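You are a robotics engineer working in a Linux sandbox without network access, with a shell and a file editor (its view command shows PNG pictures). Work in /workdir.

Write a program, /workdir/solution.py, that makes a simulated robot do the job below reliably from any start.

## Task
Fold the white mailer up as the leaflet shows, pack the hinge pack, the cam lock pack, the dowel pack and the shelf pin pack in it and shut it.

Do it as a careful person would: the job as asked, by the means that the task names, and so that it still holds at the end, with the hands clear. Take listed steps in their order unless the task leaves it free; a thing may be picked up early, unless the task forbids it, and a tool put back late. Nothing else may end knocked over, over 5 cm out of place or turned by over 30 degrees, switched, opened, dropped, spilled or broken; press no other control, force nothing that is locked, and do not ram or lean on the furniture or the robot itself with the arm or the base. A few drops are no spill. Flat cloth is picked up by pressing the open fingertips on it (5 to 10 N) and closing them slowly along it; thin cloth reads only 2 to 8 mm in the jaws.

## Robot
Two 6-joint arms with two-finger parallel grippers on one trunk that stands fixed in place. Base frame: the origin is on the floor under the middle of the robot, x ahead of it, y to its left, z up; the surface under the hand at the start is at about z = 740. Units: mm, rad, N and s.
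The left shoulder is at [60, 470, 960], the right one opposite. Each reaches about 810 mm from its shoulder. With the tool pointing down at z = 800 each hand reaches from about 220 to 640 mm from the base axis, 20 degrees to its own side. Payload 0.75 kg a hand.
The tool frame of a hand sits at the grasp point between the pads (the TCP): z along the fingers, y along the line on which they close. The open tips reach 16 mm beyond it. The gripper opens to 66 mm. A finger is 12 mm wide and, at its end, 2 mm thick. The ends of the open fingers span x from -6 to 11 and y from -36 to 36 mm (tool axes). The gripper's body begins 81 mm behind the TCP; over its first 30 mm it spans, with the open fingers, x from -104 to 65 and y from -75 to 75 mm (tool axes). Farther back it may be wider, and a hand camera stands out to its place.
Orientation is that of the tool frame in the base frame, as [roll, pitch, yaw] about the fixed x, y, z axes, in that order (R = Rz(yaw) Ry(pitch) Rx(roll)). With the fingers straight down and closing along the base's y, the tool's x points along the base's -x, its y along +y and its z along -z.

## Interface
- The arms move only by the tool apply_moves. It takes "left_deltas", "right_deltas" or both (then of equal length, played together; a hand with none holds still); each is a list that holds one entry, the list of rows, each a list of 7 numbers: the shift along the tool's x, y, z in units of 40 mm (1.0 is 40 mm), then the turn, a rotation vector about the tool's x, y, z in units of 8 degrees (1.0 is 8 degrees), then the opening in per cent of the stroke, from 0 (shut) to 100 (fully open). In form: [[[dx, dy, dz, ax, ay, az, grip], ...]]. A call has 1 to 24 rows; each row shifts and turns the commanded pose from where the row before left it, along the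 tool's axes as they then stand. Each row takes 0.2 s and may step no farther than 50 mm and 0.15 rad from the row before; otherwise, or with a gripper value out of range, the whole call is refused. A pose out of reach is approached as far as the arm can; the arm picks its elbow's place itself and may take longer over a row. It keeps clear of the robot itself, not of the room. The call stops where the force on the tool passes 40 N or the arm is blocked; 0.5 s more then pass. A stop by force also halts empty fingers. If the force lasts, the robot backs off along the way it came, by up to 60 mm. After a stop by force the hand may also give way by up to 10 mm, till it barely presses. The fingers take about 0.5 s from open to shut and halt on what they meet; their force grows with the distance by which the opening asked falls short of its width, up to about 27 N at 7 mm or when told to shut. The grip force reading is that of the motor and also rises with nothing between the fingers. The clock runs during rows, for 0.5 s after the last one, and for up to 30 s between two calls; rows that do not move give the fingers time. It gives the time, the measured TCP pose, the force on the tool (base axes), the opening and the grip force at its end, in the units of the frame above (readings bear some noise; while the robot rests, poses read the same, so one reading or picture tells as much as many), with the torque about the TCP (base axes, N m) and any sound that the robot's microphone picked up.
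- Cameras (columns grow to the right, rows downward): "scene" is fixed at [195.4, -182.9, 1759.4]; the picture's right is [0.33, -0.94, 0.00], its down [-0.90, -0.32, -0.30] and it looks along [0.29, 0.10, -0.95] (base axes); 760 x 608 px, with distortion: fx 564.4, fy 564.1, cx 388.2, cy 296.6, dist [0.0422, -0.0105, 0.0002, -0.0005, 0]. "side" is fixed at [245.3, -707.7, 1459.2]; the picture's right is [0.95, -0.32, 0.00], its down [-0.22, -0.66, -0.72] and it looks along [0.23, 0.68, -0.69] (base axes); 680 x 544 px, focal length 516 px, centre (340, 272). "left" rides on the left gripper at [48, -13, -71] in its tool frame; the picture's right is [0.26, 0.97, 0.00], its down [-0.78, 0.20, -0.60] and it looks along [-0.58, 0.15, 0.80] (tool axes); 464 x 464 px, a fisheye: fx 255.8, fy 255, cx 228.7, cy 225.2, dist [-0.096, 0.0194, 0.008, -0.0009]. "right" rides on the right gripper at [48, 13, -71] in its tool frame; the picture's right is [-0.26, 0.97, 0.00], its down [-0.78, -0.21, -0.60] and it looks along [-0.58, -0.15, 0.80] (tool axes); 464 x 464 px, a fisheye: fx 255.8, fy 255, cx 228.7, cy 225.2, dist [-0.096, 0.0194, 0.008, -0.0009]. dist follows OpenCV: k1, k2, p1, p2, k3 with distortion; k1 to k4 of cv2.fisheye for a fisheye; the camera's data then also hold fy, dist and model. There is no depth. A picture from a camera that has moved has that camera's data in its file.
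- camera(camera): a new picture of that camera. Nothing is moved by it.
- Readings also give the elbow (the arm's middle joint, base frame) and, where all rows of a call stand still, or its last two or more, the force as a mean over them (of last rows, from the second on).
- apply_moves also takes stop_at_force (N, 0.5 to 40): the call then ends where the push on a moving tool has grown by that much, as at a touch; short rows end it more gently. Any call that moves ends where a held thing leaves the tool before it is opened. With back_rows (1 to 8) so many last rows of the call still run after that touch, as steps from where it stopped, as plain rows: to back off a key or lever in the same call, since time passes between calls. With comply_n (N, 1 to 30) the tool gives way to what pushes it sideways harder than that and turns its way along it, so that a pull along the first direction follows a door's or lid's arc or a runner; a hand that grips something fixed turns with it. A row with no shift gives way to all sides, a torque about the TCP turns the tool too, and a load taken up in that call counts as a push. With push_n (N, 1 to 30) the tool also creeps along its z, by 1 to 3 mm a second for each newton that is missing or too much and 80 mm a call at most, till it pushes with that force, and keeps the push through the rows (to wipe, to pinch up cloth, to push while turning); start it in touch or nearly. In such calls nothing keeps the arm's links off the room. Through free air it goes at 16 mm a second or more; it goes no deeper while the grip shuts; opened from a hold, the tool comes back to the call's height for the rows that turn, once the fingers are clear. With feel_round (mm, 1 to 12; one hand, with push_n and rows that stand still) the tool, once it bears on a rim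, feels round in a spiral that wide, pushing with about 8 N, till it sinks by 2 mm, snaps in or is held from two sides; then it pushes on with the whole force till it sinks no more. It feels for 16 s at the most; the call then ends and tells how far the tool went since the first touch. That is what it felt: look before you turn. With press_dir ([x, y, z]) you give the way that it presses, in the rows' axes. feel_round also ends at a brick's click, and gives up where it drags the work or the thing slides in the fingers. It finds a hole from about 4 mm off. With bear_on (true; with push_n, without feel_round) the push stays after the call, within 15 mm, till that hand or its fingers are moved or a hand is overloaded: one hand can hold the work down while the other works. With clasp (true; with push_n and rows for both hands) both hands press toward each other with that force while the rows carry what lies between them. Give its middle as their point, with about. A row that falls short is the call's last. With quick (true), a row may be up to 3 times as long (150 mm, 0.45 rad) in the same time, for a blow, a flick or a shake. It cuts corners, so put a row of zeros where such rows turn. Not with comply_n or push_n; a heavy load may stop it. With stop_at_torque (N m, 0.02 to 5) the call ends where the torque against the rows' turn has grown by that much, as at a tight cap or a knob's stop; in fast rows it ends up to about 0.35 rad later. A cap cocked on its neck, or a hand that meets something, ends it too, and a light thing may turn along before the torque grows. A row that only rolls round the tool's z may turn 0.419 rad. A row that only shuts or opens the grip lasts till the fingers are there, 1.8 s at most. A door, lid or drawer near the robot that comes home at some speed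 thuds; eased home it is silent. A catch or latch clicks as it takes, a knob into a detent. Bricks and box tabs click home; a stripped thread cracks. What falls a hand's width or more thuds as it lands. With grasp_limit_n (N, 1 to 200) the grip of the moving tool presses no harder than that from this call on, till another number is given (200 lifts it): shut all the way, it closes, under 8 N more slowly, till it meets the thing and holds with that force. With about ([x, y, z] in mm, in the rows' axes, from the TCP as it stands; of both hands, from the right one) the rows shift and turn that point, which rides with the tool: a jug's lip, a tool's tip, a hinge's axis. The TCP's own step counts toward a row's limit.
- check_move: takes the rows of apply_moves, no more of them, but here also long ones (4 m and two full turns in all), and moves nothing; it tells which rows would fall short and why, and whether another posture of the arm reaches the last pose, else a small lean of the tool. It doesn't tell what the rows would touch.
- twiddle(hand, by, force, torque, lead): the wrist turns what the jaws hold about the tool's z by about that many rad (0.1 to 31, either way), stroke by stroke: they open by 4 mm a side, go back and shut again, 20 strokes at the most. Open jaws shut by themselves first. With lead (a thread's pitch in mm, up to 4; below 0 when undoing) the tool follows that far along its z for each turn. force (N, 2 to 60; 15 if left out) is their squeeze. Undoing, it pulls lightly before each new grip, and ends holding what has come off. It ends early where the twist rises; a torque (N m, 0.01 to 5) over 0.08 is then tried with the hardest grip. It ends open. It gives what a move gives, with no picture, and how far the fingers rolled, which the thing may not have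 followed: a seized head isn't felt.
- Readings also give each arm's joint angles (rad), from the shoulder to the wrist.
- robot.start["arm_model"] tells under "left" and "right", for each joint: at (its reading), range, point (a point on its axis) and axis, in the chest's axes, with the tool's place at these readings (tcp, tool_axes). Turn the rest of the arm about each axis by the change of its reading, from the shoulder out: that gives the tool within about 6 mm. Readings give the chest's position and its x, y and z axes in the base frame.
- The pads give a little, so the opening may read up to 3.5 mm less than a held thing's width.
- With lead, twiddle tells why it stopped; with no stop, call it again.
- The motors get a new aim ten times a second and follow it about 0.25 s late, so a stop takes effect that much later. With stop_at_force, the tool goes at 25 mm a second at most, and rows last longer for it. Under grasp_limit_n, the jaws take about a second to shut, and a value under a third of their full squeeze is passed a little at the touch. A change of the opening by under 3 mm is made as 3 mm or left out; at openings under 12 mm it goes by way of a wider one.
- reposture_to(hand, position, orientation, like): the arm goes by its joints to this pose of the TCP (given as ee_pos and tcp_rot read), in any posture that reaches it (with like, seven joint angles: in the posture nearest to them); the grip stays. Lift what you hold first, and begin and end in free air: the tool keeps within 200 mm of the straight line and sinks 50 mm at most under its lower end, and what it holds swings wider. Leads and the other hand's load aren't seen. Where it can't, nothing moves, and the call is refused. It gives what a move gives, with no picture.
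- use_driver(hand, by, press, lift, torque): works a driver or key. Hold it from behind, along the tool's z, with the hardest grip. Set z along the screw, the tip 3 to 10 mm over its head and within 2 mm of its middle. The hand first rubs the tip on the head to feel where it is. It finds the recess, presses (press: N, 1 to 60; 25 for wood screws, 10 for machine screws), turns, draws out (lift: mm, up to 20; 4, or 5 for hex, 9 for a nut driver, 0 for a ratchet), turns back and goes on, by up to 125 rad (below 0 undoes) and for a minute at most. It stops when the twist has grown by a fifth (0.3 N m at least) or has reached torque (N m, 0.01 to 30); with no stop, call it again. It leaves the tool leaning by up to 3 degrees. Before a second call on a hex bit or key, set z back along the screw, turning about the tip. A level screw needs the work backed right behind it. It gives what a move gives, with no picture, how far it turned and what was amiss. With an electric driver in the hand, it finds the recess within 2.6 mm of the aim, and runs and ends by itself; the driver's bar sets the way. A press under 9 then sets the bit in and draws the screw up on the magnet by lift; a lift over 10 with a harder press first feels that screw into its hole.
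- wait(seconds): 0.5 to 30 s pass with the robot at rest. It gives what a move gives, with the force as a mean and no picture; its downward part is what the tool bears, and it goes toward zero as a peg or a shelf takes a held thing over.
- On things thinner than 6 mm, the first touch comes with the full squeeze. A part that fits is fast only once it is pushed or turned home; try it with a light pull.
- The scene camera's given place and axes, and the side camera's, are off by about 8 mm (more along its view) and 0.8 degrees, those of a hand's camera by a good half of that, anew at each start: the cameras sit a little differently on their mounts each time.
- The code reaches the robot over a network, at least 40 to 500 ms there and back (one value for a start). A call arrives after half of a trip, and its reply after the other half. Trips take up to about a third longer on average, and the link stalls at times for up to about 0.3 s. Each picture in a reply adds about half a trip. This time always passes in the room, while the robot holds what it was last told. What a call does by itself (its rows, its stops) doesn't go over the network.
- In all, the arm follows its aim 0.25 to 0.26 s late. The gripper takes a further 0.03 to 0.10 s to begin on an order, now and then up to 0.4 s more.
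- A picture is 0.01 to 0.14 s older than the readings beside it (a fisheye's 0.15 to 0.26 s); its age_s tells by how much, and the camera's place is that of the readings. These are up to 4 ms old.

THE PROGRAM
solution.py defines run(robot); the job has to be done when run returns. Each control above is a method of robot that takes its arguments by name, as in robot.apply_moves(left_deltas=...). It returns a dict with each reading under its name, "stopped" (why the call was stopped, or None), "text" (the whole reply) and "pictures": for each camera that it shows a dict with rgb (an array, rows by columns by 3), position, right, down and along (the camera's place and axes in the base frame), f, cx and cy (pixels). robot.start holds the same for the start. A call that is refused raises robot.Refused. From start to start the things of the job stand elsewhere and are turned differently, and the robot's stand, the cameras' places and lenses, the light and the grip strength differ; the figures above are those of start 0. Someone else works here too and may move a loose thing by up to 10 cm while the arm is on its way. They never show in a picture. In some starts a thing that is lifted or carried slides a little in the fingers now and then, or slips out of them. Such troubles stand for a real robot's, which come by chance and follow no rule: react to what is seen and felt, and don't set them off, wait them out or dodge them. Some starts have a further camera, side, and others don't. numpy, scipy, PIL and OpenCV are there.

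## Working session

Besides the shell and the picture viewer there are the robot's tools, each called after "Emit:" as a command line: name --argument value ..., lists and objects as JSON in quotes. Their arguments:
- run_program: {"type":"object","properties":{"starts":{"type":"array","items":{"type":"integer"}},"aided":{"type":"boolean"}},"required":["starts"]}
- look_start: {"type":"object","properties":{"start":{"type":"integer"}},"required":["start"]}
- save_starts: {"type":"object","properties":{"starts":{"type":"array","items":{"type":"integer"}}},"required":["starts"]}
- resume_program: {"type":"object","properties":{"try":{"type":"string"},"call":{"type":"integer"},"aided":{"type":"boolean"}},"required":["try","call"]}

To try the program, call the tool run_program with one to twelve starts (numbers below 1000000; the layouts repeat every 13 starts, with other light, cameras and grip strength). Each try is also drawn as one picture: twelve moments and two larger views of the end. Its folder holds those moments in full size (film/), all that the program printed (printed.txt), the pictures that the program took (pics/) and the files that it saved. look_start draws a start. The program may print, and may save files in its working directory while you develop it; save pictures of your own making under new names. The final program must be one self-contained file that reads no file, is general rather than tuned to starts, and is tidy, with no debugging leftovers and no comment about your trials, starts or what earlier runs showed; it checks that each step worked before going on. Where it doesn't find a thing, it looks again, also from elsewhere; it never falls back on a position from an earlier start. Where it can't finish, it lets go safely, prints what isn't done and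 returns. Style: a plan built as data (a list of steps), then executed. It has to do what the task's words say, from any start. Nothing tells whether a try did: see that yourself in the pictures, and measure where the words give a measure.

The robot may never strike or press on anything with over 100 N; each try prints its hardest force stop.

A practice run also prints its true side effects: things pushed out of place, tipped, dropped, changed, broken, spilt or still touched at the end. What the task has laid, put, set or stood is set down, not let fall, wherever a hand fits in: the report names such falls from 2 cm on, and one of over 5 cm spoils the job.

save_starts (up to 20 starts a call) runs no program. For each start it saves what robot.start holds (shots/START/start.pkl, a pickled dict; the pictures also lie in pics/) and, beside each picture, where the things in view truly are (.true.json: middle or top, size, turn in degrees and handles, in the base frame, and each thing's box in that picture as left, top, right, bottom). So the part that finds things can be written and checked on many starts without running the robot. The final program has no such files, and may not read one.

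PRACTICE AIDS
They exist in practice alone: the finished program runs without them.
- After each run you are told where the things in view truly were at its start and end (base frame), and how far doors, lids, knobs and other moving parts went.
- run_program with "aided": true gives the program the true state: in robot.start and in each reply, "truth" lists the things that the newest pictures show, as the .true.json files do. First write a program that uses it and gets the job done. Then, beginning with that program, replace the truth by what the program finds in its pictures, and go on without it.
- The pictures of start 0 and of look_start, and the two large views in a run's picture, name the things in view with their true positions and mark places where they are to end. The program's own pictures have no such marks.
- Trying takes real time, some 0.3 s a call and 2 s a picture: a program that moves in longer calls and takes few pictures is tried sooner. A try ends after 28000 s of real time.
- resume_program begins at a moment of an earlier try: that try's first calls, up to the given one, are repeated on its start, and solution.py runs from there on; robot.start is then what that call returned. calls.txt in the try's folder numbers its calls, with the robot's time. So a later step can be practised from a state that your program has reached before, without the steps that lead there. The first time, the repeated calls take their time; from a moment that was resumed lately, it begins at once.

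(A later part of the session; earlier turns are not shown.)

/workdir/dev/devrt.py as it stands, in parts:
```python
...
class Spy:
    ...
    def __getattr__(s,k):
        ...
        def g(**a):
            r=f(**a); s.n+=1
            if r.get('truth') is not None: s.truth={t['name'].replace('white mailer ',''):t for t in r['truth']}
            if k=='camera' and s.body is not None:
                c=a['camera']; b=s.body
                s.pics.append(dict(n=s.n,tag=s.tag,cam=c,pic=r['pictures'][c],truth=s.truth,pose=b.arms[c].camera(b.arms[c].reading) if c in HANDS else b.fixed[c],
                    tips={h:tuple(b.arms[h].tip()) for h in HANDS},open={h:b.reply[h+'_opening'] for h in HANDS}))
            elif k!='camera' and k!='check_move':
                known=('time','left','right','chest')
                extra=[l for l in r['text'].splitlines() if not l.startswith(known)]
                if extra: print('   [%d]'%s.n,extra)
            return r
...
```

```bash
cd /workdir; sed -i "s/known=('time','left','right','chest')/known=('time','left','right','chest','stops so far')/" dev/devrt.py; grep -v "stops so far: ., the hardest at 4. N'\]" runs/007_start4/printed.txt | head -48 | cut -c1-150
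```

```text
l (0, 0, 5) [-6.5 -0.  -0.6] [-2.4, 0.1, 7.5] [ 1.8  0.  -1.3  4.7  8.  -7.8]
r (0, 0, 5) [-6.9 -1.2 -0.7] [-1.9, -0.2, 8.6] [-1.2 -1.5  1.3 -4.7  7.2 -1.1]
l (0, 0, 2) [-6.3  0.  -0.6] [-4.9, 0.6, 16.6] [ 1.9 -7.9 -1.   4.2 14.9 -6.3]
r (0, 0, 2) [-6.9 -1.2 -1.5] [-3.9, -2.4, 15.7] [-1.2 -7.   1.5 -4.3 12.8 -0.5]
l (0, 0, 0) [-6.1 -0.  -0.9] [-8.9, 2.5, 21.5] [  2.  -12.2  -0.4   4.5  18.1  -6.7]
r (0, 0, 0) [-6.8 -1.4 -1.5] [-6.6, -1.7, 20.6] [ -1.2 -12.1   2.1  -6.1  17.8  -0.8]
l (0, 0, -2) [-6.1 -0.  -0.9] [-10.5, 2.0, 23.0] [  2.  -17.5   0.6   4.8  23.3  -7.1]
r (0, 0, -2) [-6.8 -1.4 -1.5] [-8.4, -1.3, 22.3] [ -1.2 -17.2   3.   -5.9  22.7  -1.1]
l (0, 0, -4) [-6.1 -0.  -0.9] [-11.5, 1.6, 28.0] [  2.1 -22.9   1.9   5.2  28.5  -7.5]
r (0, 0, -4) [-6.4 -1.3 -1.5] [-10.5, -2.8, 26.4] [ -1.2 -22.3   4.2  -5.7  25.7  -1.3]
   [42] ['stops so far: 1, the hardest at 40 N', 'stopped in row 1 (left hand): the force on the tool passed its limit at 40 N (the readings are from 
l (4, 0, -4) [-6.3  0.6 -0.7] [-0.1, 0.1, 2.2] [ 0.4  0.6 -0.3 -0.3  0.4 -0.2]
r (4, 0, -4) [-6.5 -1.2 -0.3] [-0.9, -0.7, 6.2] [-0.3 -0.3 -2.3 -0.   1.3 -3.2]
l (0, 4, -4) [-5.1  0.6 -1.3] [-9.2, -1.8, 23.5] [ 15.5 -19.4  -5.9   3.3  28.3   3.4]
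r (0, 4, -4) [-6.1 -1.3 -1.1] [-19.2, -5.8, 21.4] [-13.1 -20.8  11.8  -5.1  37.9 -10.5]
l (-4, 0, -4) [-5.1  0.6 -0.5] [-2.8, 1.7, 10.2] [-2.8 -1.  -3.5 -2.9 11.2 -2.5]
r (-4, 0, -4) [-6.7 -1.5 -1.2] [-4.2, -1.2, 10.5] [ 1.1 -0.2 -1.5 -1.9 13.6 -2.9]
l (0, -4, -4) [-5.   0.6 -0.8] [-16.9, 4.5, 22.7] [-10.2 -24.4  18.4  -4.   16.5  -5.3]
r (0, -4, -4) [-6.3 -1.1 -1. ] [-18.9, -1.2, 21.5] [ 11.8 -22.9  16.7   2.8  18.4  -1.2]
l (0, 0, -4) [-5.   0.8 -0.8] [-8.9, 0.7, 17.3] [ 7.2 -9.1 -0.9 -9.9 23.3 10.5]
r (0, 0, -4) [-7.  -1.1 -1.9] [-17.7, -3.6, 21.1] [ -5.2 -22.3  19.7   7.5  17.7 -16.3]
l (0, 0, -2) [-6.2  0.8 -0.9] [-4.1, 1.1, 9.0] [ 7.1  2.5  1.  -9.4 15.3  8.9]
r (0, 0, -2) [-0.2 -0.1  0.7] [-3.1, -0.5, 0.6] [-3.2  1.8 11.4 -2.5 -2.3 -3.1]
l (0, 0, 5) [ 2.5 -1.5  4.8] [-2.4, -0.9, 2.3] [ 8.8 -7.2  6.3 13.4  1.1 -3.1]
r (0, 0, 5) [ 4.  -1.1  3.9] [-2.1, 0.3, 3.6] [  0.8  -1.9   1.9  22.6   0.6 -19.5]
l (0, 0, 2) [ 2.1 -1.9  1.9] [-3.5, -1.1, 5.7] [ 8.8 -7.9  7.3 12.9  2.4 -4. ]
r (0, 0, 2) [ 4.  -1.1  1.9] [-6.6, -1.7, 9.8] [  0.8  -6.2   3.   19.2   1.4 -22.1]
l (0, 0, 0) [ 3.1 -1.2  1.8] [-6.6, -2.0, 13.0] [  6.8 -13.    6.   11.5   6.5  -2.9]
r (0, 0, 0) [ 4.4 -0.7  1.8] [-9.9, -3.4, 20.1] [ -2.2 -12.1   3.8  15.2   8.1 -21.1]
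l (0, 0, -2) [ 3.3 -1.6  1.6] [-8.8, 0.1, 20.7] [  5.8 -18.2   6.8  11.   12.6  -1.8]
r (0, 0, -2) [ 4.8 -0.8  1.6] [-13.1, -7.4, 26.9] [ -4.2 -19.    4.7   7.3  11.7 -15.2]
l (0, 0, -4) [ 3.3 -1.8  1.4] [-11.8, -0.6, 26.6] [  3.8 -23.4   7.6   9.5  18.6  -0.6]
r (0, 0, -4) [ 5.4 -1.3  1.7] [-16.1, -6.6, 33.5] [ -6.2 -27.9   5.7  -2.7  13.1 -11. ]
   [56] ['stops so far: 2, the hardest at 41 N', 'stopped in row 2 (right hand): the force on the tool passed its limit at 41 N (the readings are from
l (4, 0, -4) [ 1.8 -1.9  1.8] [-2.8, -0.4, 3.7] [ 0.3  0.4  1.1 -1.1 -0.3  2.4]
r (4, 0, -4) [ 8.1 -1.   2.8] [0.8, 0.7, 0.4] [ 1.2  1.2 -0.3  3.9 -1.8 -3.3]
l (0, 4, -4) [ 2.3 -1.9  1.4] [-6.4, -5.1, 22.4] [ 11.8 -23.2  12.   22.6  22.3  -5.8]
r (0, 4, -4) [ 7.1 -1.   2. ] [-1.4, -8.1, 29.2] [-26.3 -29.5  -5.7  24.9   9.1  -9. ]
l (-4, 0, -4) [ 1.7 -1.8  1.4] [1.7, -0.3, 11.7] [  4.6  -4.5 -10.5  10.3   8.8   2.5]
r (-4, 0, -4) [ 6.4 -1.6  2.1] [9.6, -1.0, 4.6] [  0.7  -7.7 -13.4  34.9  -3.6 -11. ]
l (0, -4, -4) [ 3.  -1.6  1.7] [-12.4, 1.1, 28.3] [-13.3 -25.2   7.4   2.2  13.9 -14.3]
r (0, -4, -4) [ 6.3 -1.2  1.9] [-2.7, 1.5, 20.1] [  6.  -25.3   6.2  32.7  10.1 -17.1]
l (0, 0, -4) [ 2.2 -1.8  1.3] [-8.1, -2.6, 25.5] [  3.8 -23.4   6.6   6.5  15.6  -4.6]
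r (0, 0, -4) [ 7.1 -1.3  1.9] [-2.1, -4.8, 23.4] [-16.2 -22.   -4.8  19.3  15.1 -16. ]
l (0, 0, -2) [ 2.4 -1.6  1.9] [-3.0, -0.3, 9.9] [  3.8   2.8   0.4  12.   11.6 -12.8]
r (0, 0, -2) [ 5.6 -1.3  2.1] [5.6, 0.0, -1.7] [ -9.2  -2.   -9.3  25.3   1.1 -10.2]
l (0, 0, 5) [-2.8  3.3  0.1] [-3.8, 0.9, 3.1] [-0.4  4.6  0.1 -6.5 14.2 -3.5]
r (0, 0, 5) [-8.8 -4.  -0.7] [-6.5, -1.7, 7.7] [-3.9 -2.3 12.3 13.  15.6 -8.9]
```

```bash
cd /workdir; ls; ls dev runs; wc -l dev/*.py
```

```text
dev
pics
runs
shots
solution.py
start0
tmp
dev:
base.py
build.py
calib.py
cam.py
devrt.py
exp1.py
exp2.py
exp3.py
exp4.py
fit0.py
kin.py
mailer.py
mot0.py
motion.py
view.py
vision.py

runs:
002_start4
003_start4
003_start9
004_start4
005_start4
006_start4
007_start4
    5 dev/base.py
   10 dev/build.py
  111 dev/calib.py
   50 dev/cam.py
   58 dev/devrt.py
   21 dev/exp1.py
   18 dev/exp2.py
   19 dev/exp3.py
   23 dev/exp4.py
   60 dev/fit0.py
   91 dev/kin.py
   88 dev/mailer.py
   31 dev/mot0.py
  150 dev/motion.py
   11 dev/view.py
  132 dev/vision.py
  878 total
```

```bash
cd /workdir/dev; cat kin.py cam.py mailer.py
```

```text
import numpy as np
from scipy.spatial.transform import Rotation as Rot

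HANDS = ('left', 'right')
SIDE = {'left': -1.0, 'right': 1.0}
UPPER_ARM = np.array([59.6, 0.0, 300.0])
FOREARM, HAND = 300.0, 199.8
Q_LOW = np.array([-3.054, -1.815, 0.035, -3.054, -1.832, -3.054])
Q_HIGH = np.array([3.054, 1.221, 3.106, 3.054, 2.199, 3.054])


def rz(a):
    c, s = np.cos(a), np.sin(a)
    return np.array([[c, -s, 0], [s, c, 0], [0, 0, 1.0]])


def ry(a):
    c, s = np.cos(a), np.sin(a)
    return np.array([[c, 0, s], [0, 1.0, 0], [-s, 0, c]])


def rx(a):
    c, s = np.cos(a), np.sin(a)
    return np.array([[1.0, 0, 0], [0, c, -s], [0, s, c]])


def rexp(v):
    return Rot.from_rotvec(np.asarray(v, float)).as_matrix()


def rlog(R):
    return Rot.from_matrix(R).as_rotvec()


def unit(v):
    v = np.asarray(v, float)
    return v / np.linalg.norm(v)


def shoulder(hand):
    return np.array([60.0, -470.0 * SIDE[hand], 960.0])


def chain(hand, q):
    """Points on the six joint axes, the axes, and the tool's pose."""
    s = SIDE[hand]
    R1 = rz(s * q[0])
    R2 = R1 @ ry(q[1])
    R3 = R2 @ ry(q[2])
    R4 = R3 @ rz(s * q[3])
    R5 = R4 @ ry(q[4])
    R6 = R5 @ rz(s * q[5])
    S = shoulder(hand)
    E = S + R2 @ UPPER_ARM
    W = E + R3[:, 2] * FOREARM
    points = np.array([S, S, E, W, W, W])
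    axes = np.array([s * R1[:, 2], R1[:, 1], R1[:, 1], s * R3[:, 2], R4[:, 1], s * R5[:, 2]])
    return points, axes, W + R6[:, 2] * HAND, R6


def fk(hand, q):
    return chain(hand, q)[2:]


def jacobian(hand, q):
    points, axes, p, _ = chain(hand, q)
    return np.vstack([np.cross(axes, p - points).T, axes.T])


def ik(hand, p, R):
    """Elbow-up, wrist-down joint angles for a tool pose (the nearest ones if it is out of reach)."""
    s = SIDE[hand]
    w = np.asarray(p, float) - R[:, 2] * HAND - shoulder(hand)
    azimuth = np.arctan2(w[1], w[0])
    r, d = np.hypot(w[0], w[1]), np.linalg.norm(w)
    a, bend = np.linalg.norm(UPPER_ARM), np.arctan2(UPPER_ARM[0], UPPER_ARM[2])
    elbow = np.arccos(np.clip((d * d - a * a - FOREARM ** 2) / (2 * a * FOREARM), -1, 1))
    lift = np.arctan2(r, w[2]) - np.arctan2(FOREARM * np.sin(elbow), a + FOREARM * np.cos(elbow)) - bend
    elbow += bend
    M = (rz(azimuth) @ ry(lift + elbow)).T @ R
    return np.array([s * azimuth, lift, elbow, s * np.arctan2(M[1, 2], M[0, 2]),
                     np.arccos(np.clip(M[2, 2], -1, 1)), s * np.arctan2(M[2, 1], -M[2, 0])])


def joints_of(reply, hand):
    return np.delete(np.array(reply[hand + '_joint angles'], float), 2)


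def pose_of(reply, hand):
    return (np.array(reply[hand + '_ee_pos'], float),
            Rot.from_euler('xyz', reply[hand + '_tcp_rot']).as_matrix())
import cv2


class View:
    """A picture with the pose and lens of its camera."""

    def __init__(self, picture, pose=None):
        self.rgb = picture['rgb']
        self.focal = np.array([picture['f'], picture.get('fy', picture['f'])], float)
        self.centre = np.array([picture['cx'], picture['cy']], float)
        self.fisheye = picture.get('model') == 'fisheye'
        self.dist = np.array(picture.get('dist', np.zeros(5)), float)
        if pose is None:
            u, _, vt = np.linalg.svd(np.column_stack([picture['right'], picture['down'], picture['along']]))
            pose = np.array(picture['position'], float), u @ vt
        self.p, self.R = pose

    def project(self, points, pose=None):
        p, R = pose or (self.p, self.R)
        c = (np.asarray(points, float) - p) @ R
        k = self.dist
        if self.fisheye:
            r = np.maximum(np.hypot(c[..., 0], c[..., 1]), 1e-9)
            t = np.minimum(np.arctan2(r, c[..., 2]), 1.6)
            t2 = t * t
            xy = c[..., :2] * (t * (1 + t2 * (k[0] + t2 * (k[1] + t2 * (k[2] + t2 * k[3])))) / r)[..., None]
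        else:
            x, y = c[..., 0] / c[..., 2], c[..., 1] / c[..., 2]
            r2 = x * x + y * y
            g = 1 + r2 * (k[0] + r2 * (k[1] + r2 * k[4]))
            xy = np.stack([x * g + 2 * k[2] * x * y + k[3] * (r2 + 2 * x * x),
                           y * g + k[2] * (r2 + 2 * y * y) + 2 * k[3] * x * y], -1)
        return xy * self.focal + self.centre

    def rays(self, pixels):
        xy = ((np.asarray(pixels, float) - self.centre) / self.focal).reshape(-1, 1, 2)
        if self.fisheye:
            xy = cv2.fisheye.undistortPoints(xy, np.eye(3), self.dist)
        else:
            xy = cv2.undistortPoints(xy, np.eye(3), self.dist)
        d = np.column_stack([xy.reshape(-1, 2), np.ones(len(xy))]) @ self.R.T
        return d / np.linalg.norm(d, axis=1, keepdims=True)

    def on_plane(self, pixels, z):
        d = self.rays(pixels)
        return self.p + d * ((z - self.p[2]) / d[:, 2:])

    def sample(self, points, image=None):
        uv = self.project(points).astype(np.float32)
        return cv2.remap(self.rgb if image is None else image, uv[..., 0], uv[..., 1], cv2.INTER_LINEAR)
# ---------------------------------------------------------------- the mailer
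# Blank coordinates: origin in the middle of the bottom, x to the right, y toward the lid, z up
# from the card's middle plane. Only the right half is listed; the left one is its mirror image.

TABLE = 740.0
CARD = 2.8
HALF_OUTLINE = np.array([
    (0, -104.5), (5.5, -106), (9.3, -110), (10.5, -115), (95, -115), (95, -113.5), (122, -111),
    (147, -97.5), (147, -62), (144, -59.5), (147, -57.5), (157.5, -57.5), (157.5, -54), (221, -50.5),
    (221, 50.5), (157.5, 54), (157.5, 57.5), (147, 57.5), (144, 59.5), (147, 62), (147, 97.5),
    (122, 111), (97, 113.5), (97, 119), (108, 125), (122, 141), (137, 166), (137, 201), (88, 218.5),
    (88, 225), (82.5, 225), (82.5, 255), (80, 266), (71, 274.5), (60, 277), (0, 277)], float)
SLOTS = [np.array([(88.7, y - 11.7), (88.7, y + 11.7), (93.3, y + 11.7), (93.3, y - 11.7), (88.7, y - 11.7)])
         for y in (-30, 30)]


def mirrored(half):
    return list(half) + [(-x, y) for x, y in half[::-1]]


def make_panels():
    """name: (parent, point on the crease, direction away from the crease, corners)."""
    panels = {
        'bottom': (None, (0, 0), (0, 1), mirrored([(98.2, -56.6), (98.2, 56.6)])),
        'front': ('bottom', (0, -56.6), (0, -1), mirrored([(95, -115), (95, -56.6)])),
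        'back': ('bottom', (0, 56.6), (0, 1), mirrored([(95, 56.6), (95, 115.3)])),
        'lid': ('back', (0, 115.3), (0, 1), mirrored([(87.5, 115.3), (87.5, 225.5)])),
        'flap': ('lid', (0, 225.5), (0, 1), mirrored([(82.5, 225.5), (82.5, 255), (80, 266), (71, 274.5), (60, 277)])),
    }
    for side, s in (('left', -1), ('right', 1)):
        for name, parent, x, corners in (
                ('front ear', 'front', 95, [(95, -113.5), (122, -111), (147, -97.5), (147, -62), (144, -59.5), (95, -58.5)]),
                ('back ear', 'back', 95, [(95, 58.5), (144, 59.5), (147, 62), (147, 97.5), (122, 111), (95, 113.5)]),
                ('outer', 'bottom', 98.2, [(98.2, -57.5), (157.5, -57.5), (157.5, 57.5), (98.2, 57.5)]),
                ('top', side + ' outer', 157.5, [(157.5, -54), (164.4, -53.6), (164.4, 53.6), (157.5, 54)]),
                ('inner', side + ' top', 164.4, [(164.4, -53.6), (221, -50.5), (221, 50.5), (164.4, 53.6)]),
                ('wing', 'lid', 87.5, [(87.5, 117), (97, 119), (108, 125), (122, 141), (137, 166), (137, 201), (87.5, 218.5)])):
            panels[side + ' ' + name] = (parent, (s * x, 0), (s, 0), [(s * u, v) for u, v in corners[::s]])
    return panels


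PANELS = make_panels()


class Mailer:
    """Where the mailer lies and how far each crease is folded (degrees)."""

    def __init__(self, x, y, yaw, folds=None):
        self.x, self.y, self.yaw = x, y, yaw
        self.folds = dict.fromkeys(PANELS, 0.0)
        self.folds.update(folds or {})

    def folded(self, folds):
        return Mailer(self.x, self.y, self.yaw, {**self.folds, **folds})

    def frame(self, panel='bottom'):
        """Shift and turn that take blank coordinates on that panel to the room."""
        parent, (u, v), (du, dv), _ = PANELS[panel]
        if parent is None:
            return np.array([self.x, self.y, TABLE + CARD / 2]), rz(self.yaw)
        p, R = self.frame(parent)
        turn = rexp(np.radians(self.folds[panel]) * np.array([dv, -du, 0.0]))
        crease = np.array([u, v, 0.0])
        return p + R @ (crease - turn @ crease), R @ turn

    def at(self, point, panel='bottom'):
        p, R = self.frame(panel)
        return p + np.asarray(point, float) @ R.T

    def along(self, direction, panel='bottom'):
        return np.asarray(direction, float) @ self.frame(panel)[1].T


def outline_samples(step=5.0):
    """Points along the flat blank's cut edges, with their outward normals."""
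    points, normals = [], []
    for line in [HALF_OUTLINE] + SLOTS:
        for a, b in zip(line[:-1], line[1:]):
            length = np.linalg.norm(b - a)
            if length < 5:
                continue
            t = (b - a) / length
            for u in np.linspace(0, length, max(1, int((length - 3) / step)) + 2)[1:-1]:
                for s in (1, -1):
                    points.append([s * (a[0] + t[0] * u), a[1] + t[1] * u, CARD / 2])
                    normals.append([s * t[1], -t[0], 0])
    return np.array(points), np.array(normals)
```

```bash
cd /workdir/dev; cat motion.py calib.py devrt.py build.py base.py
```

```text
# ---------------------------------------------------------------- moving
from collections import namedtuple

TIP = np.array([2.8, 0.0, 16.0])
DOWN = np.diag([-1.0, 1.0, -1.0])
DEAD_BAND = np.array([4.0, 10.5, 8.0, 4.0, 3.0, 4.0]) / 1000

# A way point: the middle of the finger ends, the tool's axes, the opening in mm, and mm per row to get there.
Way = namedtuple('Way', 'p R grip pace', defaults=(None, 30.0))


class Unfinished(Exception):
    """The job cannot go on."""


class Arm:
    """One arm, with what has been learnt about the errors of its readings."""

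    def __init__(self, hand, start):
        self.hand = hand
        tool, view = pose_of(start, hand), View(start['pictures'][hand])
        self.given_mount = tool[1].T @ (view.p - tool[0]), tool[1].T @ view.R
        self.errors = np.zeros(18)
        self.command = tool
        self.reading = self.aim = joints_of(start, hand)
        self.drag = np.zeros(6)
        self.sag = np.zeros(6)
        self.grip = 66.0

    def tool(self, q, errors=None):
        e = self.errors if errors is None else errors
        p, R = fk(self.hand, q + e[:6])
        lean, base = rexp(e[9:12]), shoulder(self.hand)
        return lean @ (p - base) + base + e[6:9], lean @ R

    def mount(self, errors=None):
        return nudged(self.given_mount, (self.errors if errors is None else errors)[12:])

    def camera(self, q, errors=None):
        (p, R), (m, M) = self.tool(q, errors), self.mount(errors)
        return p + R @ m, R @ M

    def tip(self, q=None):
        p, R = self.tool(self.reading if q is None else q)
        return Way(p + R @ TIP, R, self.grip)

    def joints(self, p, R):
        lean, base = rexp(self.errors[9:12]), shoulder(self.hand)
        return ik(self.hand, lean.T @ (p - R @ TIP - base - self.errors[6:9]) + base, lean.T @ R) - self.errors[:6]

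    def room(self, p, R):
        """The smallest distance (rad) of any joint from its stop or of the wrist from lying straight."""
        q = self.joints(p, R)
        if np.linalg.norm(self.tip(q).p - p) > 0.5:
            return -1.0
        return min(np.min(q - Q_LOW), np.min(Q_HIGH - q), q[4] - 0.15)

    def track(self, ways):
        """Joint angles and opening for each row along the way points."""
        rows, last = [], self.tip(self.aim)
        for way in ways:
            grip = last.grip if way.grip is None else way.grip
            turn = rlog(last.R.T @ way.R)
            count = int(np.ceil(max(np.linalg.norm(way.p - last.p), 300 * np.linalg.norm(turn), 1e-3) / way.pace))
            for u in np.arange(1, count + 1) / count:
                rows.append((self.joints(last.p + u * (way.p - last.p), last.R @ rexp(u * turn)), grip))
            last = Way(way.p, way.R, grip)
        return rows

    def row(self, q, grip, resting=False):
        """The interface's row toward these joint angles, led by as much as the joints' friction holds back."""
        self.drag = 0 * self.drag if resting else np.clip(self.drag + (q - self.aim) / 0.0012, -1, 1)
        self.aim, self.grip = q, grip
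        p, R = fk(self.hand, np.clip(q + self.drag * DEAD_BAND + self.sag, Q_LOW, Q_HIGH))
        p0, R0 = self.command
        shift, turn = R0.T @ (p - p0), rlog(R0.T @ R)
        shift, turn = shift * min(1, 49 / (np.linalg.norm(shift) + 1e-9)), turn * min(1, 0.148 / (np.linalg.norm(turn) + 1e-9))
        self.command = p0 + R0 @ shift, R0 @ rexp(turn)
        return [float(v) for v in (*(shift / 40), *(np.degrees(turn) / 8), np.clip(grip / 0.66, 0, 100))]


class Body:
    """Both arms and the cameras."""

    def __init__(self, robot):
        self.robot, self.reply = robot, robot.start
        self.arms = {hand: Arm(hand, robot.start) for hand in HANDS}
        self.fixed = {name: None for name in ('scene', 'side') if name in robot.start['pictures']}
        self.heard = ''

    def note(self, reply):
        self.reply = reply
        self.heard += ' '.join(line for line in reply['text'].splitlines() if 'sound' in line.lower() or 'heard' in line.lower())
        for hand, arm in self.arms.items():
            arm.reading = joints_of(reply, hand)

    def reposture(self, hand, q):
        """Goes by the joints, which also makes the commanded pose known."""
        arm = self.arms[hand]
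        p, R = fk(hand, q)
        self.note(self.robot.reposture_to(hand=hand, position=p.tolist(), like=np.insert(q, 2, 0.0).tolist(),
                                          orientation=Rot.from_matrix(R).as_euler('xyz').tolist()))
        arm.command, arm.aim, arm.drag = (p, R), q, np.zeros(6)

    def play(self, tracks):
        count = max(len(track) for track in tracks.values())
        for first in range(0, count, 24):
            rows = {}
            for hand, arm in self.arms.items():
                track = tracks.get(hand, [])
                rows[hand + '_deltas'] = [[arm.row(*track[i]) if i < len(track) else arm.row(arm.aim, arm.grip, i > len(track) + 1 or not track)
                                           for i in range(first, min(first + 24, count))]]
            self.note(self.robot.apply_moves(**rows))
            if self.reply['stopped']:
                for hand, arm in self.arms.items():
                    arm.command, arm.aim, arm.drag = pose_of(self.reply, hand), arm.reading, np.zeros(6)
                return False
        return True

    def move(self, **ways):
        return self.play({hand: self.arms[hand].track(path) for hand, path in ways.items()})

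    def settle(self, *hands, within=1.0, tries=3):
        """Works free hands onto their aims, and learns how they sag."""
        for _ in range(tries):
            tracks = {}
            for hand in hands:
                arm = self.arms[hand]
                miss = arm.aim - arm.reading
                if np.linalg.norm(arm.tip().p - arm.tip(arm.aim).p) > within:
                    arm.sag = np.clip(arm.sag + 0.6 * miss * (np.abs(arm.drag) > 0.9), -0.03, 0.03)
                    tracks[hand] = [(arm.aim, arm.grip)]
                    arm.drag = np.where(np.abs(miss) > 0.001, np.sign(miss), 0.0)
            if not tracks:
                return
            self.play(tracks)

    def look(self, camera):
        picture = self.robot.camera(camera=camera)['pictures'][camera]
        if camera in self.arms:
            return View(picture, self.arms[camera].camera(self.arms[camera].reading))
        return View(picture, self.fixed[camera])


def aimed(toward, camera_side):
    """Tool axes with the fingers along one direction and the hand camera (tool x) toward another."""
    z = unit(toward)
    x = unit(np.asarray(camera_side, float) - z * np.dot(camera_side, z))
    return np.column_stack([x, np.cross(z, x), z])

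# ---------------------------------------------------------------- calibrating on the flat blank

ARM_SPREAD = np.r_[0.02, 0.02, 0.02, 0.07, 0.07, 0.07, 6, 6, 3, 0.005, 0.005, 0.002, 4, 4, 4.5, 0.006, 0.006, 0.006]
CAMERA_SPREAD = np.r_[8, 8, 12, 0.012, 0.012, 0.012]


def whitener(information, floor):
    spread = 0.3 ** 2 * np.linalg.inv(information + np.diag(1e-6 / POSE_SCALE ** 2)) + np.diag(np.square(floor))
    return np.linalg.inv(np.linalg.cholesky(spread))


def pose_gap(a, b):
    return np.r_[a[0] - b[0], rlog(a[1] @ b[1].T)]


class Calibration:
    """Joins pictures of the blank and of the fingers into the errors of the arms and the cameras."""

    def __init__(self, body, mailer):
        self.body, self.mailer = body, mailer
        self.sightings, self.mounts, self.given = [], [], {}

    def add_blank(self, camera, view, search):
        pose, information, count = camera_from_blank(view, self.mailer, search)
        if count < 90:
            return False
        if camera in self.body.arms:
            q, floor = self.body.arms[camera].reading, [0.3] * 3 + [0.0012] * 3
        else:
            q, floor = None, [0.1] * 3 + [0.0001] * 3
            self.given.setdefault(camera, (view.p, view.R))
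        self.sightings.append((camera, q, self.mailer.frame(), pose, whitener(information, floor)))
        return True

    def add_fingers(self, hand, view):
        pose, information, count = camera_from_fingers(view, self.body.arms[hand].mount(), self.body.reply[hand + '_opening'])
        if count >= 30:
            self.mounts.append((hand, pose, whitener(information, [0.5] * 3 + [0.004] * 3)))

    def solve(self):
        arms, cameras = self.body.arms, list(self.given)

        def unpack(x):
            errors = {hand: x[3 + 18 * i:21 + 18 * i] * ARM_SPREAD for i, hand in enumerate(HANDS)}
            fixed = {c: nudged(self.given[c], x[39 + 6 * i:45 + 6 * i] * CAMERA_SPREAD) for i, c in enumerate(cameras)}
            return Mailer(x[0], x[1], x[2] / 100), errors, fixed

        def misfit(x):
            mailer, errors, fixed = unpack(x)
            p, R = mailer.frame()
            parts = [x[3:]]
            for camera, q, (p0, R0), seen, weight in self.sightings:
                c, C = fixed[camera] if q is None else arms[camera].camera(q, errors[camera])
                parts.append(weight @ pose_gap((p0 + R0 @ R.T @ (c - p), R0 @ R.T @ C), seen))
            for hand, seen, weight in self.mounts:
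                parts.append(weight @ pose_gap(arms[hand].mount(errors[hand]), seen))
            return np.concatenate(parts)

        x = np.r_[self.mailer.x, self.mailer.y, self.mailer.yaw * 100, np.zeros(36 + 6 * len(cameras))]
        x = least_squares(misfit, x).x
        fit = least_squares(misfit, x, loss='soft_l1', f_scale=2.0)
        self.mailer, errors, fixed = unpack(fit.x)
        self.body.fixed.update(fixed)
        for hand in HANDS:
            arms[hand].errors = errors[hand]
        return np.abs(fit.fun[len(x) - 3:]).reshape(-1, 6).max(1)


def parked(hand):
    return Way(np.array([290.0, -480 * SIDE[hand], 985.0]), DOWN, 66.0, 40.0)


def survey_ways(arm, mailer):
    """Poses with very different wrist angles from which the hand camera sees the blank."""
    s, ways = SIDE[arm.hand], []
    middle = mailer.at((0, 50, 0))
    for heading, lean, tilt, distance in ((0.9, 0.35, 0.0, 250), (0.0, 0.15, 0.35, 200), (-0.3, 0.0, 0.2, 130), (0.8, 0.1, -0.4, 170),
                                          (1.9, 0.15, 0.25, 160), (1.7, 0.55, -0.1, 130), (1.1, -0.2, 0.0, 120)):
        R = rz(s * heading) @ ry(-lean) @ rx(s * tilt) @ DOWN
        p = middle - R @ [-0.42, 0, 0.9] * distance
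        p[0], p[2] = max(p[0], 260), max(p[2], 850)
        while arm.room(p, R) < 0.1 and np.linalg.norm(p - middle) < 400:
            p = p + 10 * unit(shoulder(arm.hand) + [200, 0, 0] - p)
        if arm.room(p, R) >= 0.1:
            ways.append(Way(p, R, 66.0, 40.0))
    return ways


def calibrate(body):
    for hand, arm in body.arms.items():
        body.reposture(hand, arm.joints(*parked(hand)[:2]))
    scene = body.look('scene')
    mailer, share = find_blank(scene)
    calibration = Calibration(body, mailer)
    if share < 0.4 or not calibration.add_blank('scene', scene, 0):
        raise Unfinished('the flat mailer was not found')
    calibration.solve()
    if 'side' in body.fixed:
        calibration.add_blank('side', body.look('side'), 0)
    for hand, arm in body.arms.items():
        for i, way in enumerate(survey_ways(arm, calibration.mailer)):
            body.move(**{hand: [way] * 3})
            view = body.look(hand)
            if i < 2:
                calibration.add_fingers(hand, view)
            calibration.add_blank(hand, view, 12 if i == 0 else 6)
            gaps = calibration.solve()
        body.move(**{hand: [parked(hand)]})
    print('calibration', gaps.round(1))
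    return calibration.mailer

# development runtime (not part of the final program)
import pickle, base64, time, zlib
np.set_printoptions(suppress=True,precision=1,linewidth=200)
class Spy:
    def __init__(s,robot,n=0): s.r=robot; s.n=n; s.start=robot.start; s.Refused=robot.Refused; s.pics=[]; s.truth={}; s.body=None; s.tag=''
    def __getattr__(s,k):
        f=getattr(s.r,k)
        def g(**a):
            r=f(**a); s.n+=1
            if r.get('truth') is not None: s.truth={t['name'].replace('white mailer ',''):t for t in r['truth']}
            if k=='camera' and s.body is not None:
                c=a['camera']; b=s.body
                s.pics.append(dict(n=s.n,tag=s.tag,cam=c,pic=r['pictures'][c],truth=s.truth,pose=b.arms[c].camera(b.arms[c].reading) if c in HANDS else b.fixed[c],
                    tips={h:tuple(b.arms[h].tip()) for h in HANDS},open={h:b.reply[h+'_opening'] for h in HANDS}))
            elif k!='camera' and k!='check_move':
                known=('time','left','right','chest','stops so far')
                extra=[l for l in r['text'].splitlines() if not l.startswith(known)]
                if extra: print('   [%d]'%s.n,extra)
            return r
        return g
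def ckpt(spy,name,**st):
    b=st['body']; r,rep=b.robot,b.reply; b.robot=None; b.reply={k:v for k,v in rep.items() if k not in('pictures','truth')}
    enc={k:v for k,v in st.items()}
    pickle.dump(dict(n=spy.n,state=flat(enc)),open('ck_%s.pkl'%name,'wb')); b.robot,b.reply=r,rep
    print('CKPT',name,spy.n)
def flat(o):
    if isinstance(o,Way): return ('@Way',[flat(v) for v in o])
    if isinstance(o,dict): return {k:flat(v) for k,v in o.items()}
    if isinstance(o,list): return [flat(v) for v in o]
    if type(o).__name__ in('Body','Arm','Mailer','Job','Pack'): return ('@'+type(o).__name__,flat(o.__dict__))
    return o
def unflat(o):
    if isinstance(o,tuple) and len(o)==2 and isinstance(o[0],str) and o[0][0]=='@':
        C=globals()[o[0][1:]]
        if C is Way: return Way(*[unflat(v) for v in o[1]])
        x=C.__new__(C); x.__dict__.update(unflat(o[1])); return x
    if isinstance(o,dict): return {k:unflat(v) for k,v in o.items()}
    if isinstance(o,list): return [unflat(v) for v in o]
    return o
def begin(robot):
    if RESUME:
        c=pickle.loads(zlib.decompress(base64.b64decode(RESUME))); spy=Spy(robot,c['n']); st=unflat(c['state']); st['body'].robot=spy
    else:
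        spy=Spy(robot); st=dict(body=Body(spy))
    spy.body=st['body']; return spy,st
def finish(spy): pickle.dump(spy.pics,open('pics.pkl','wb'))
def tr(spy,*names):
    T=spy.truth; m=T.get('white mailer')
    return (('M%s %s t%s '%(m['centre'],m['yaw'],m['tilt'])) if m else '')+' '.join('%s=%.0f'%(''.join(w[0] for w in k.split()) if k not in('lid',) else k,t['now']) for k,t in sorted(T.items()) if 'now' in t and (abs(t['now'])>0.6))
def rep(spy,b,M,tag,hands=HANDS):
    p,R=M.frame(); s=''
    for h in hands:
        a=b.arms[h]; t=a.tip().p
        s+=' | %s %s e%s F%s o%.0f'%(h[0],R.T@(t-p)+[0,0,CARD/2],R.T@(t-a.tip(a.aim).p),R.T@np.array(b.reply[h+'_ft_force']),b.reply[h+'_opening'])
    print('%d %s%s  %s'%(spy.n,tag,s,tr(spy)))
def snap(spy,b,tag,*cams):
    spy.tag=tag
    return [b.look(c) for c in cams if c in HANDS or c in b.fixed]
import sys,pickle,base64,zlib,glob
# usage: build.py exp.py [run ckpt]
D='/workdir/dev/'
mods=['kin','cam','mailer','vision','motion','calib']+[m for m in('track','packs','steps') if glob.glob(D+m+'.py')]+['devrt']
res=None
if len(sys.argv)>2:
    f=glob.glob(f'/workdir/runs/{sys.argv[2]}*/ck_{sys.argv[3]}.pkl'); assert len(f)==1,f
    raw=open(f[0],'rb').read(); res=base64.b64encode(zlib.compress(raw)).decode(); print('resume',f[0].split('/')[-2],'call',pickle.loads(raw)['n'])
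src=''.join(open(D+m+'.py').read()+'\n' for m in mods)+f'RESUME={res!r}\n'+open(D+sys.argv[1]).read()
compile(src,'s','exec'); open('/workdir/solution.py','w').write(src)
import sys,pickle,glob,json,os
sys.path.insert(0,'/workdir/dev')
for f in ('kin','cam','view','mailer','vision','motion','calib'):
    if os.path.exists(f'/workdir/dev/{f}.py'): exec(open(f'/workdir/dev/{f}.py').read())
np.set_printoptions(suppress=True,precision=2,linewidth=170)
```

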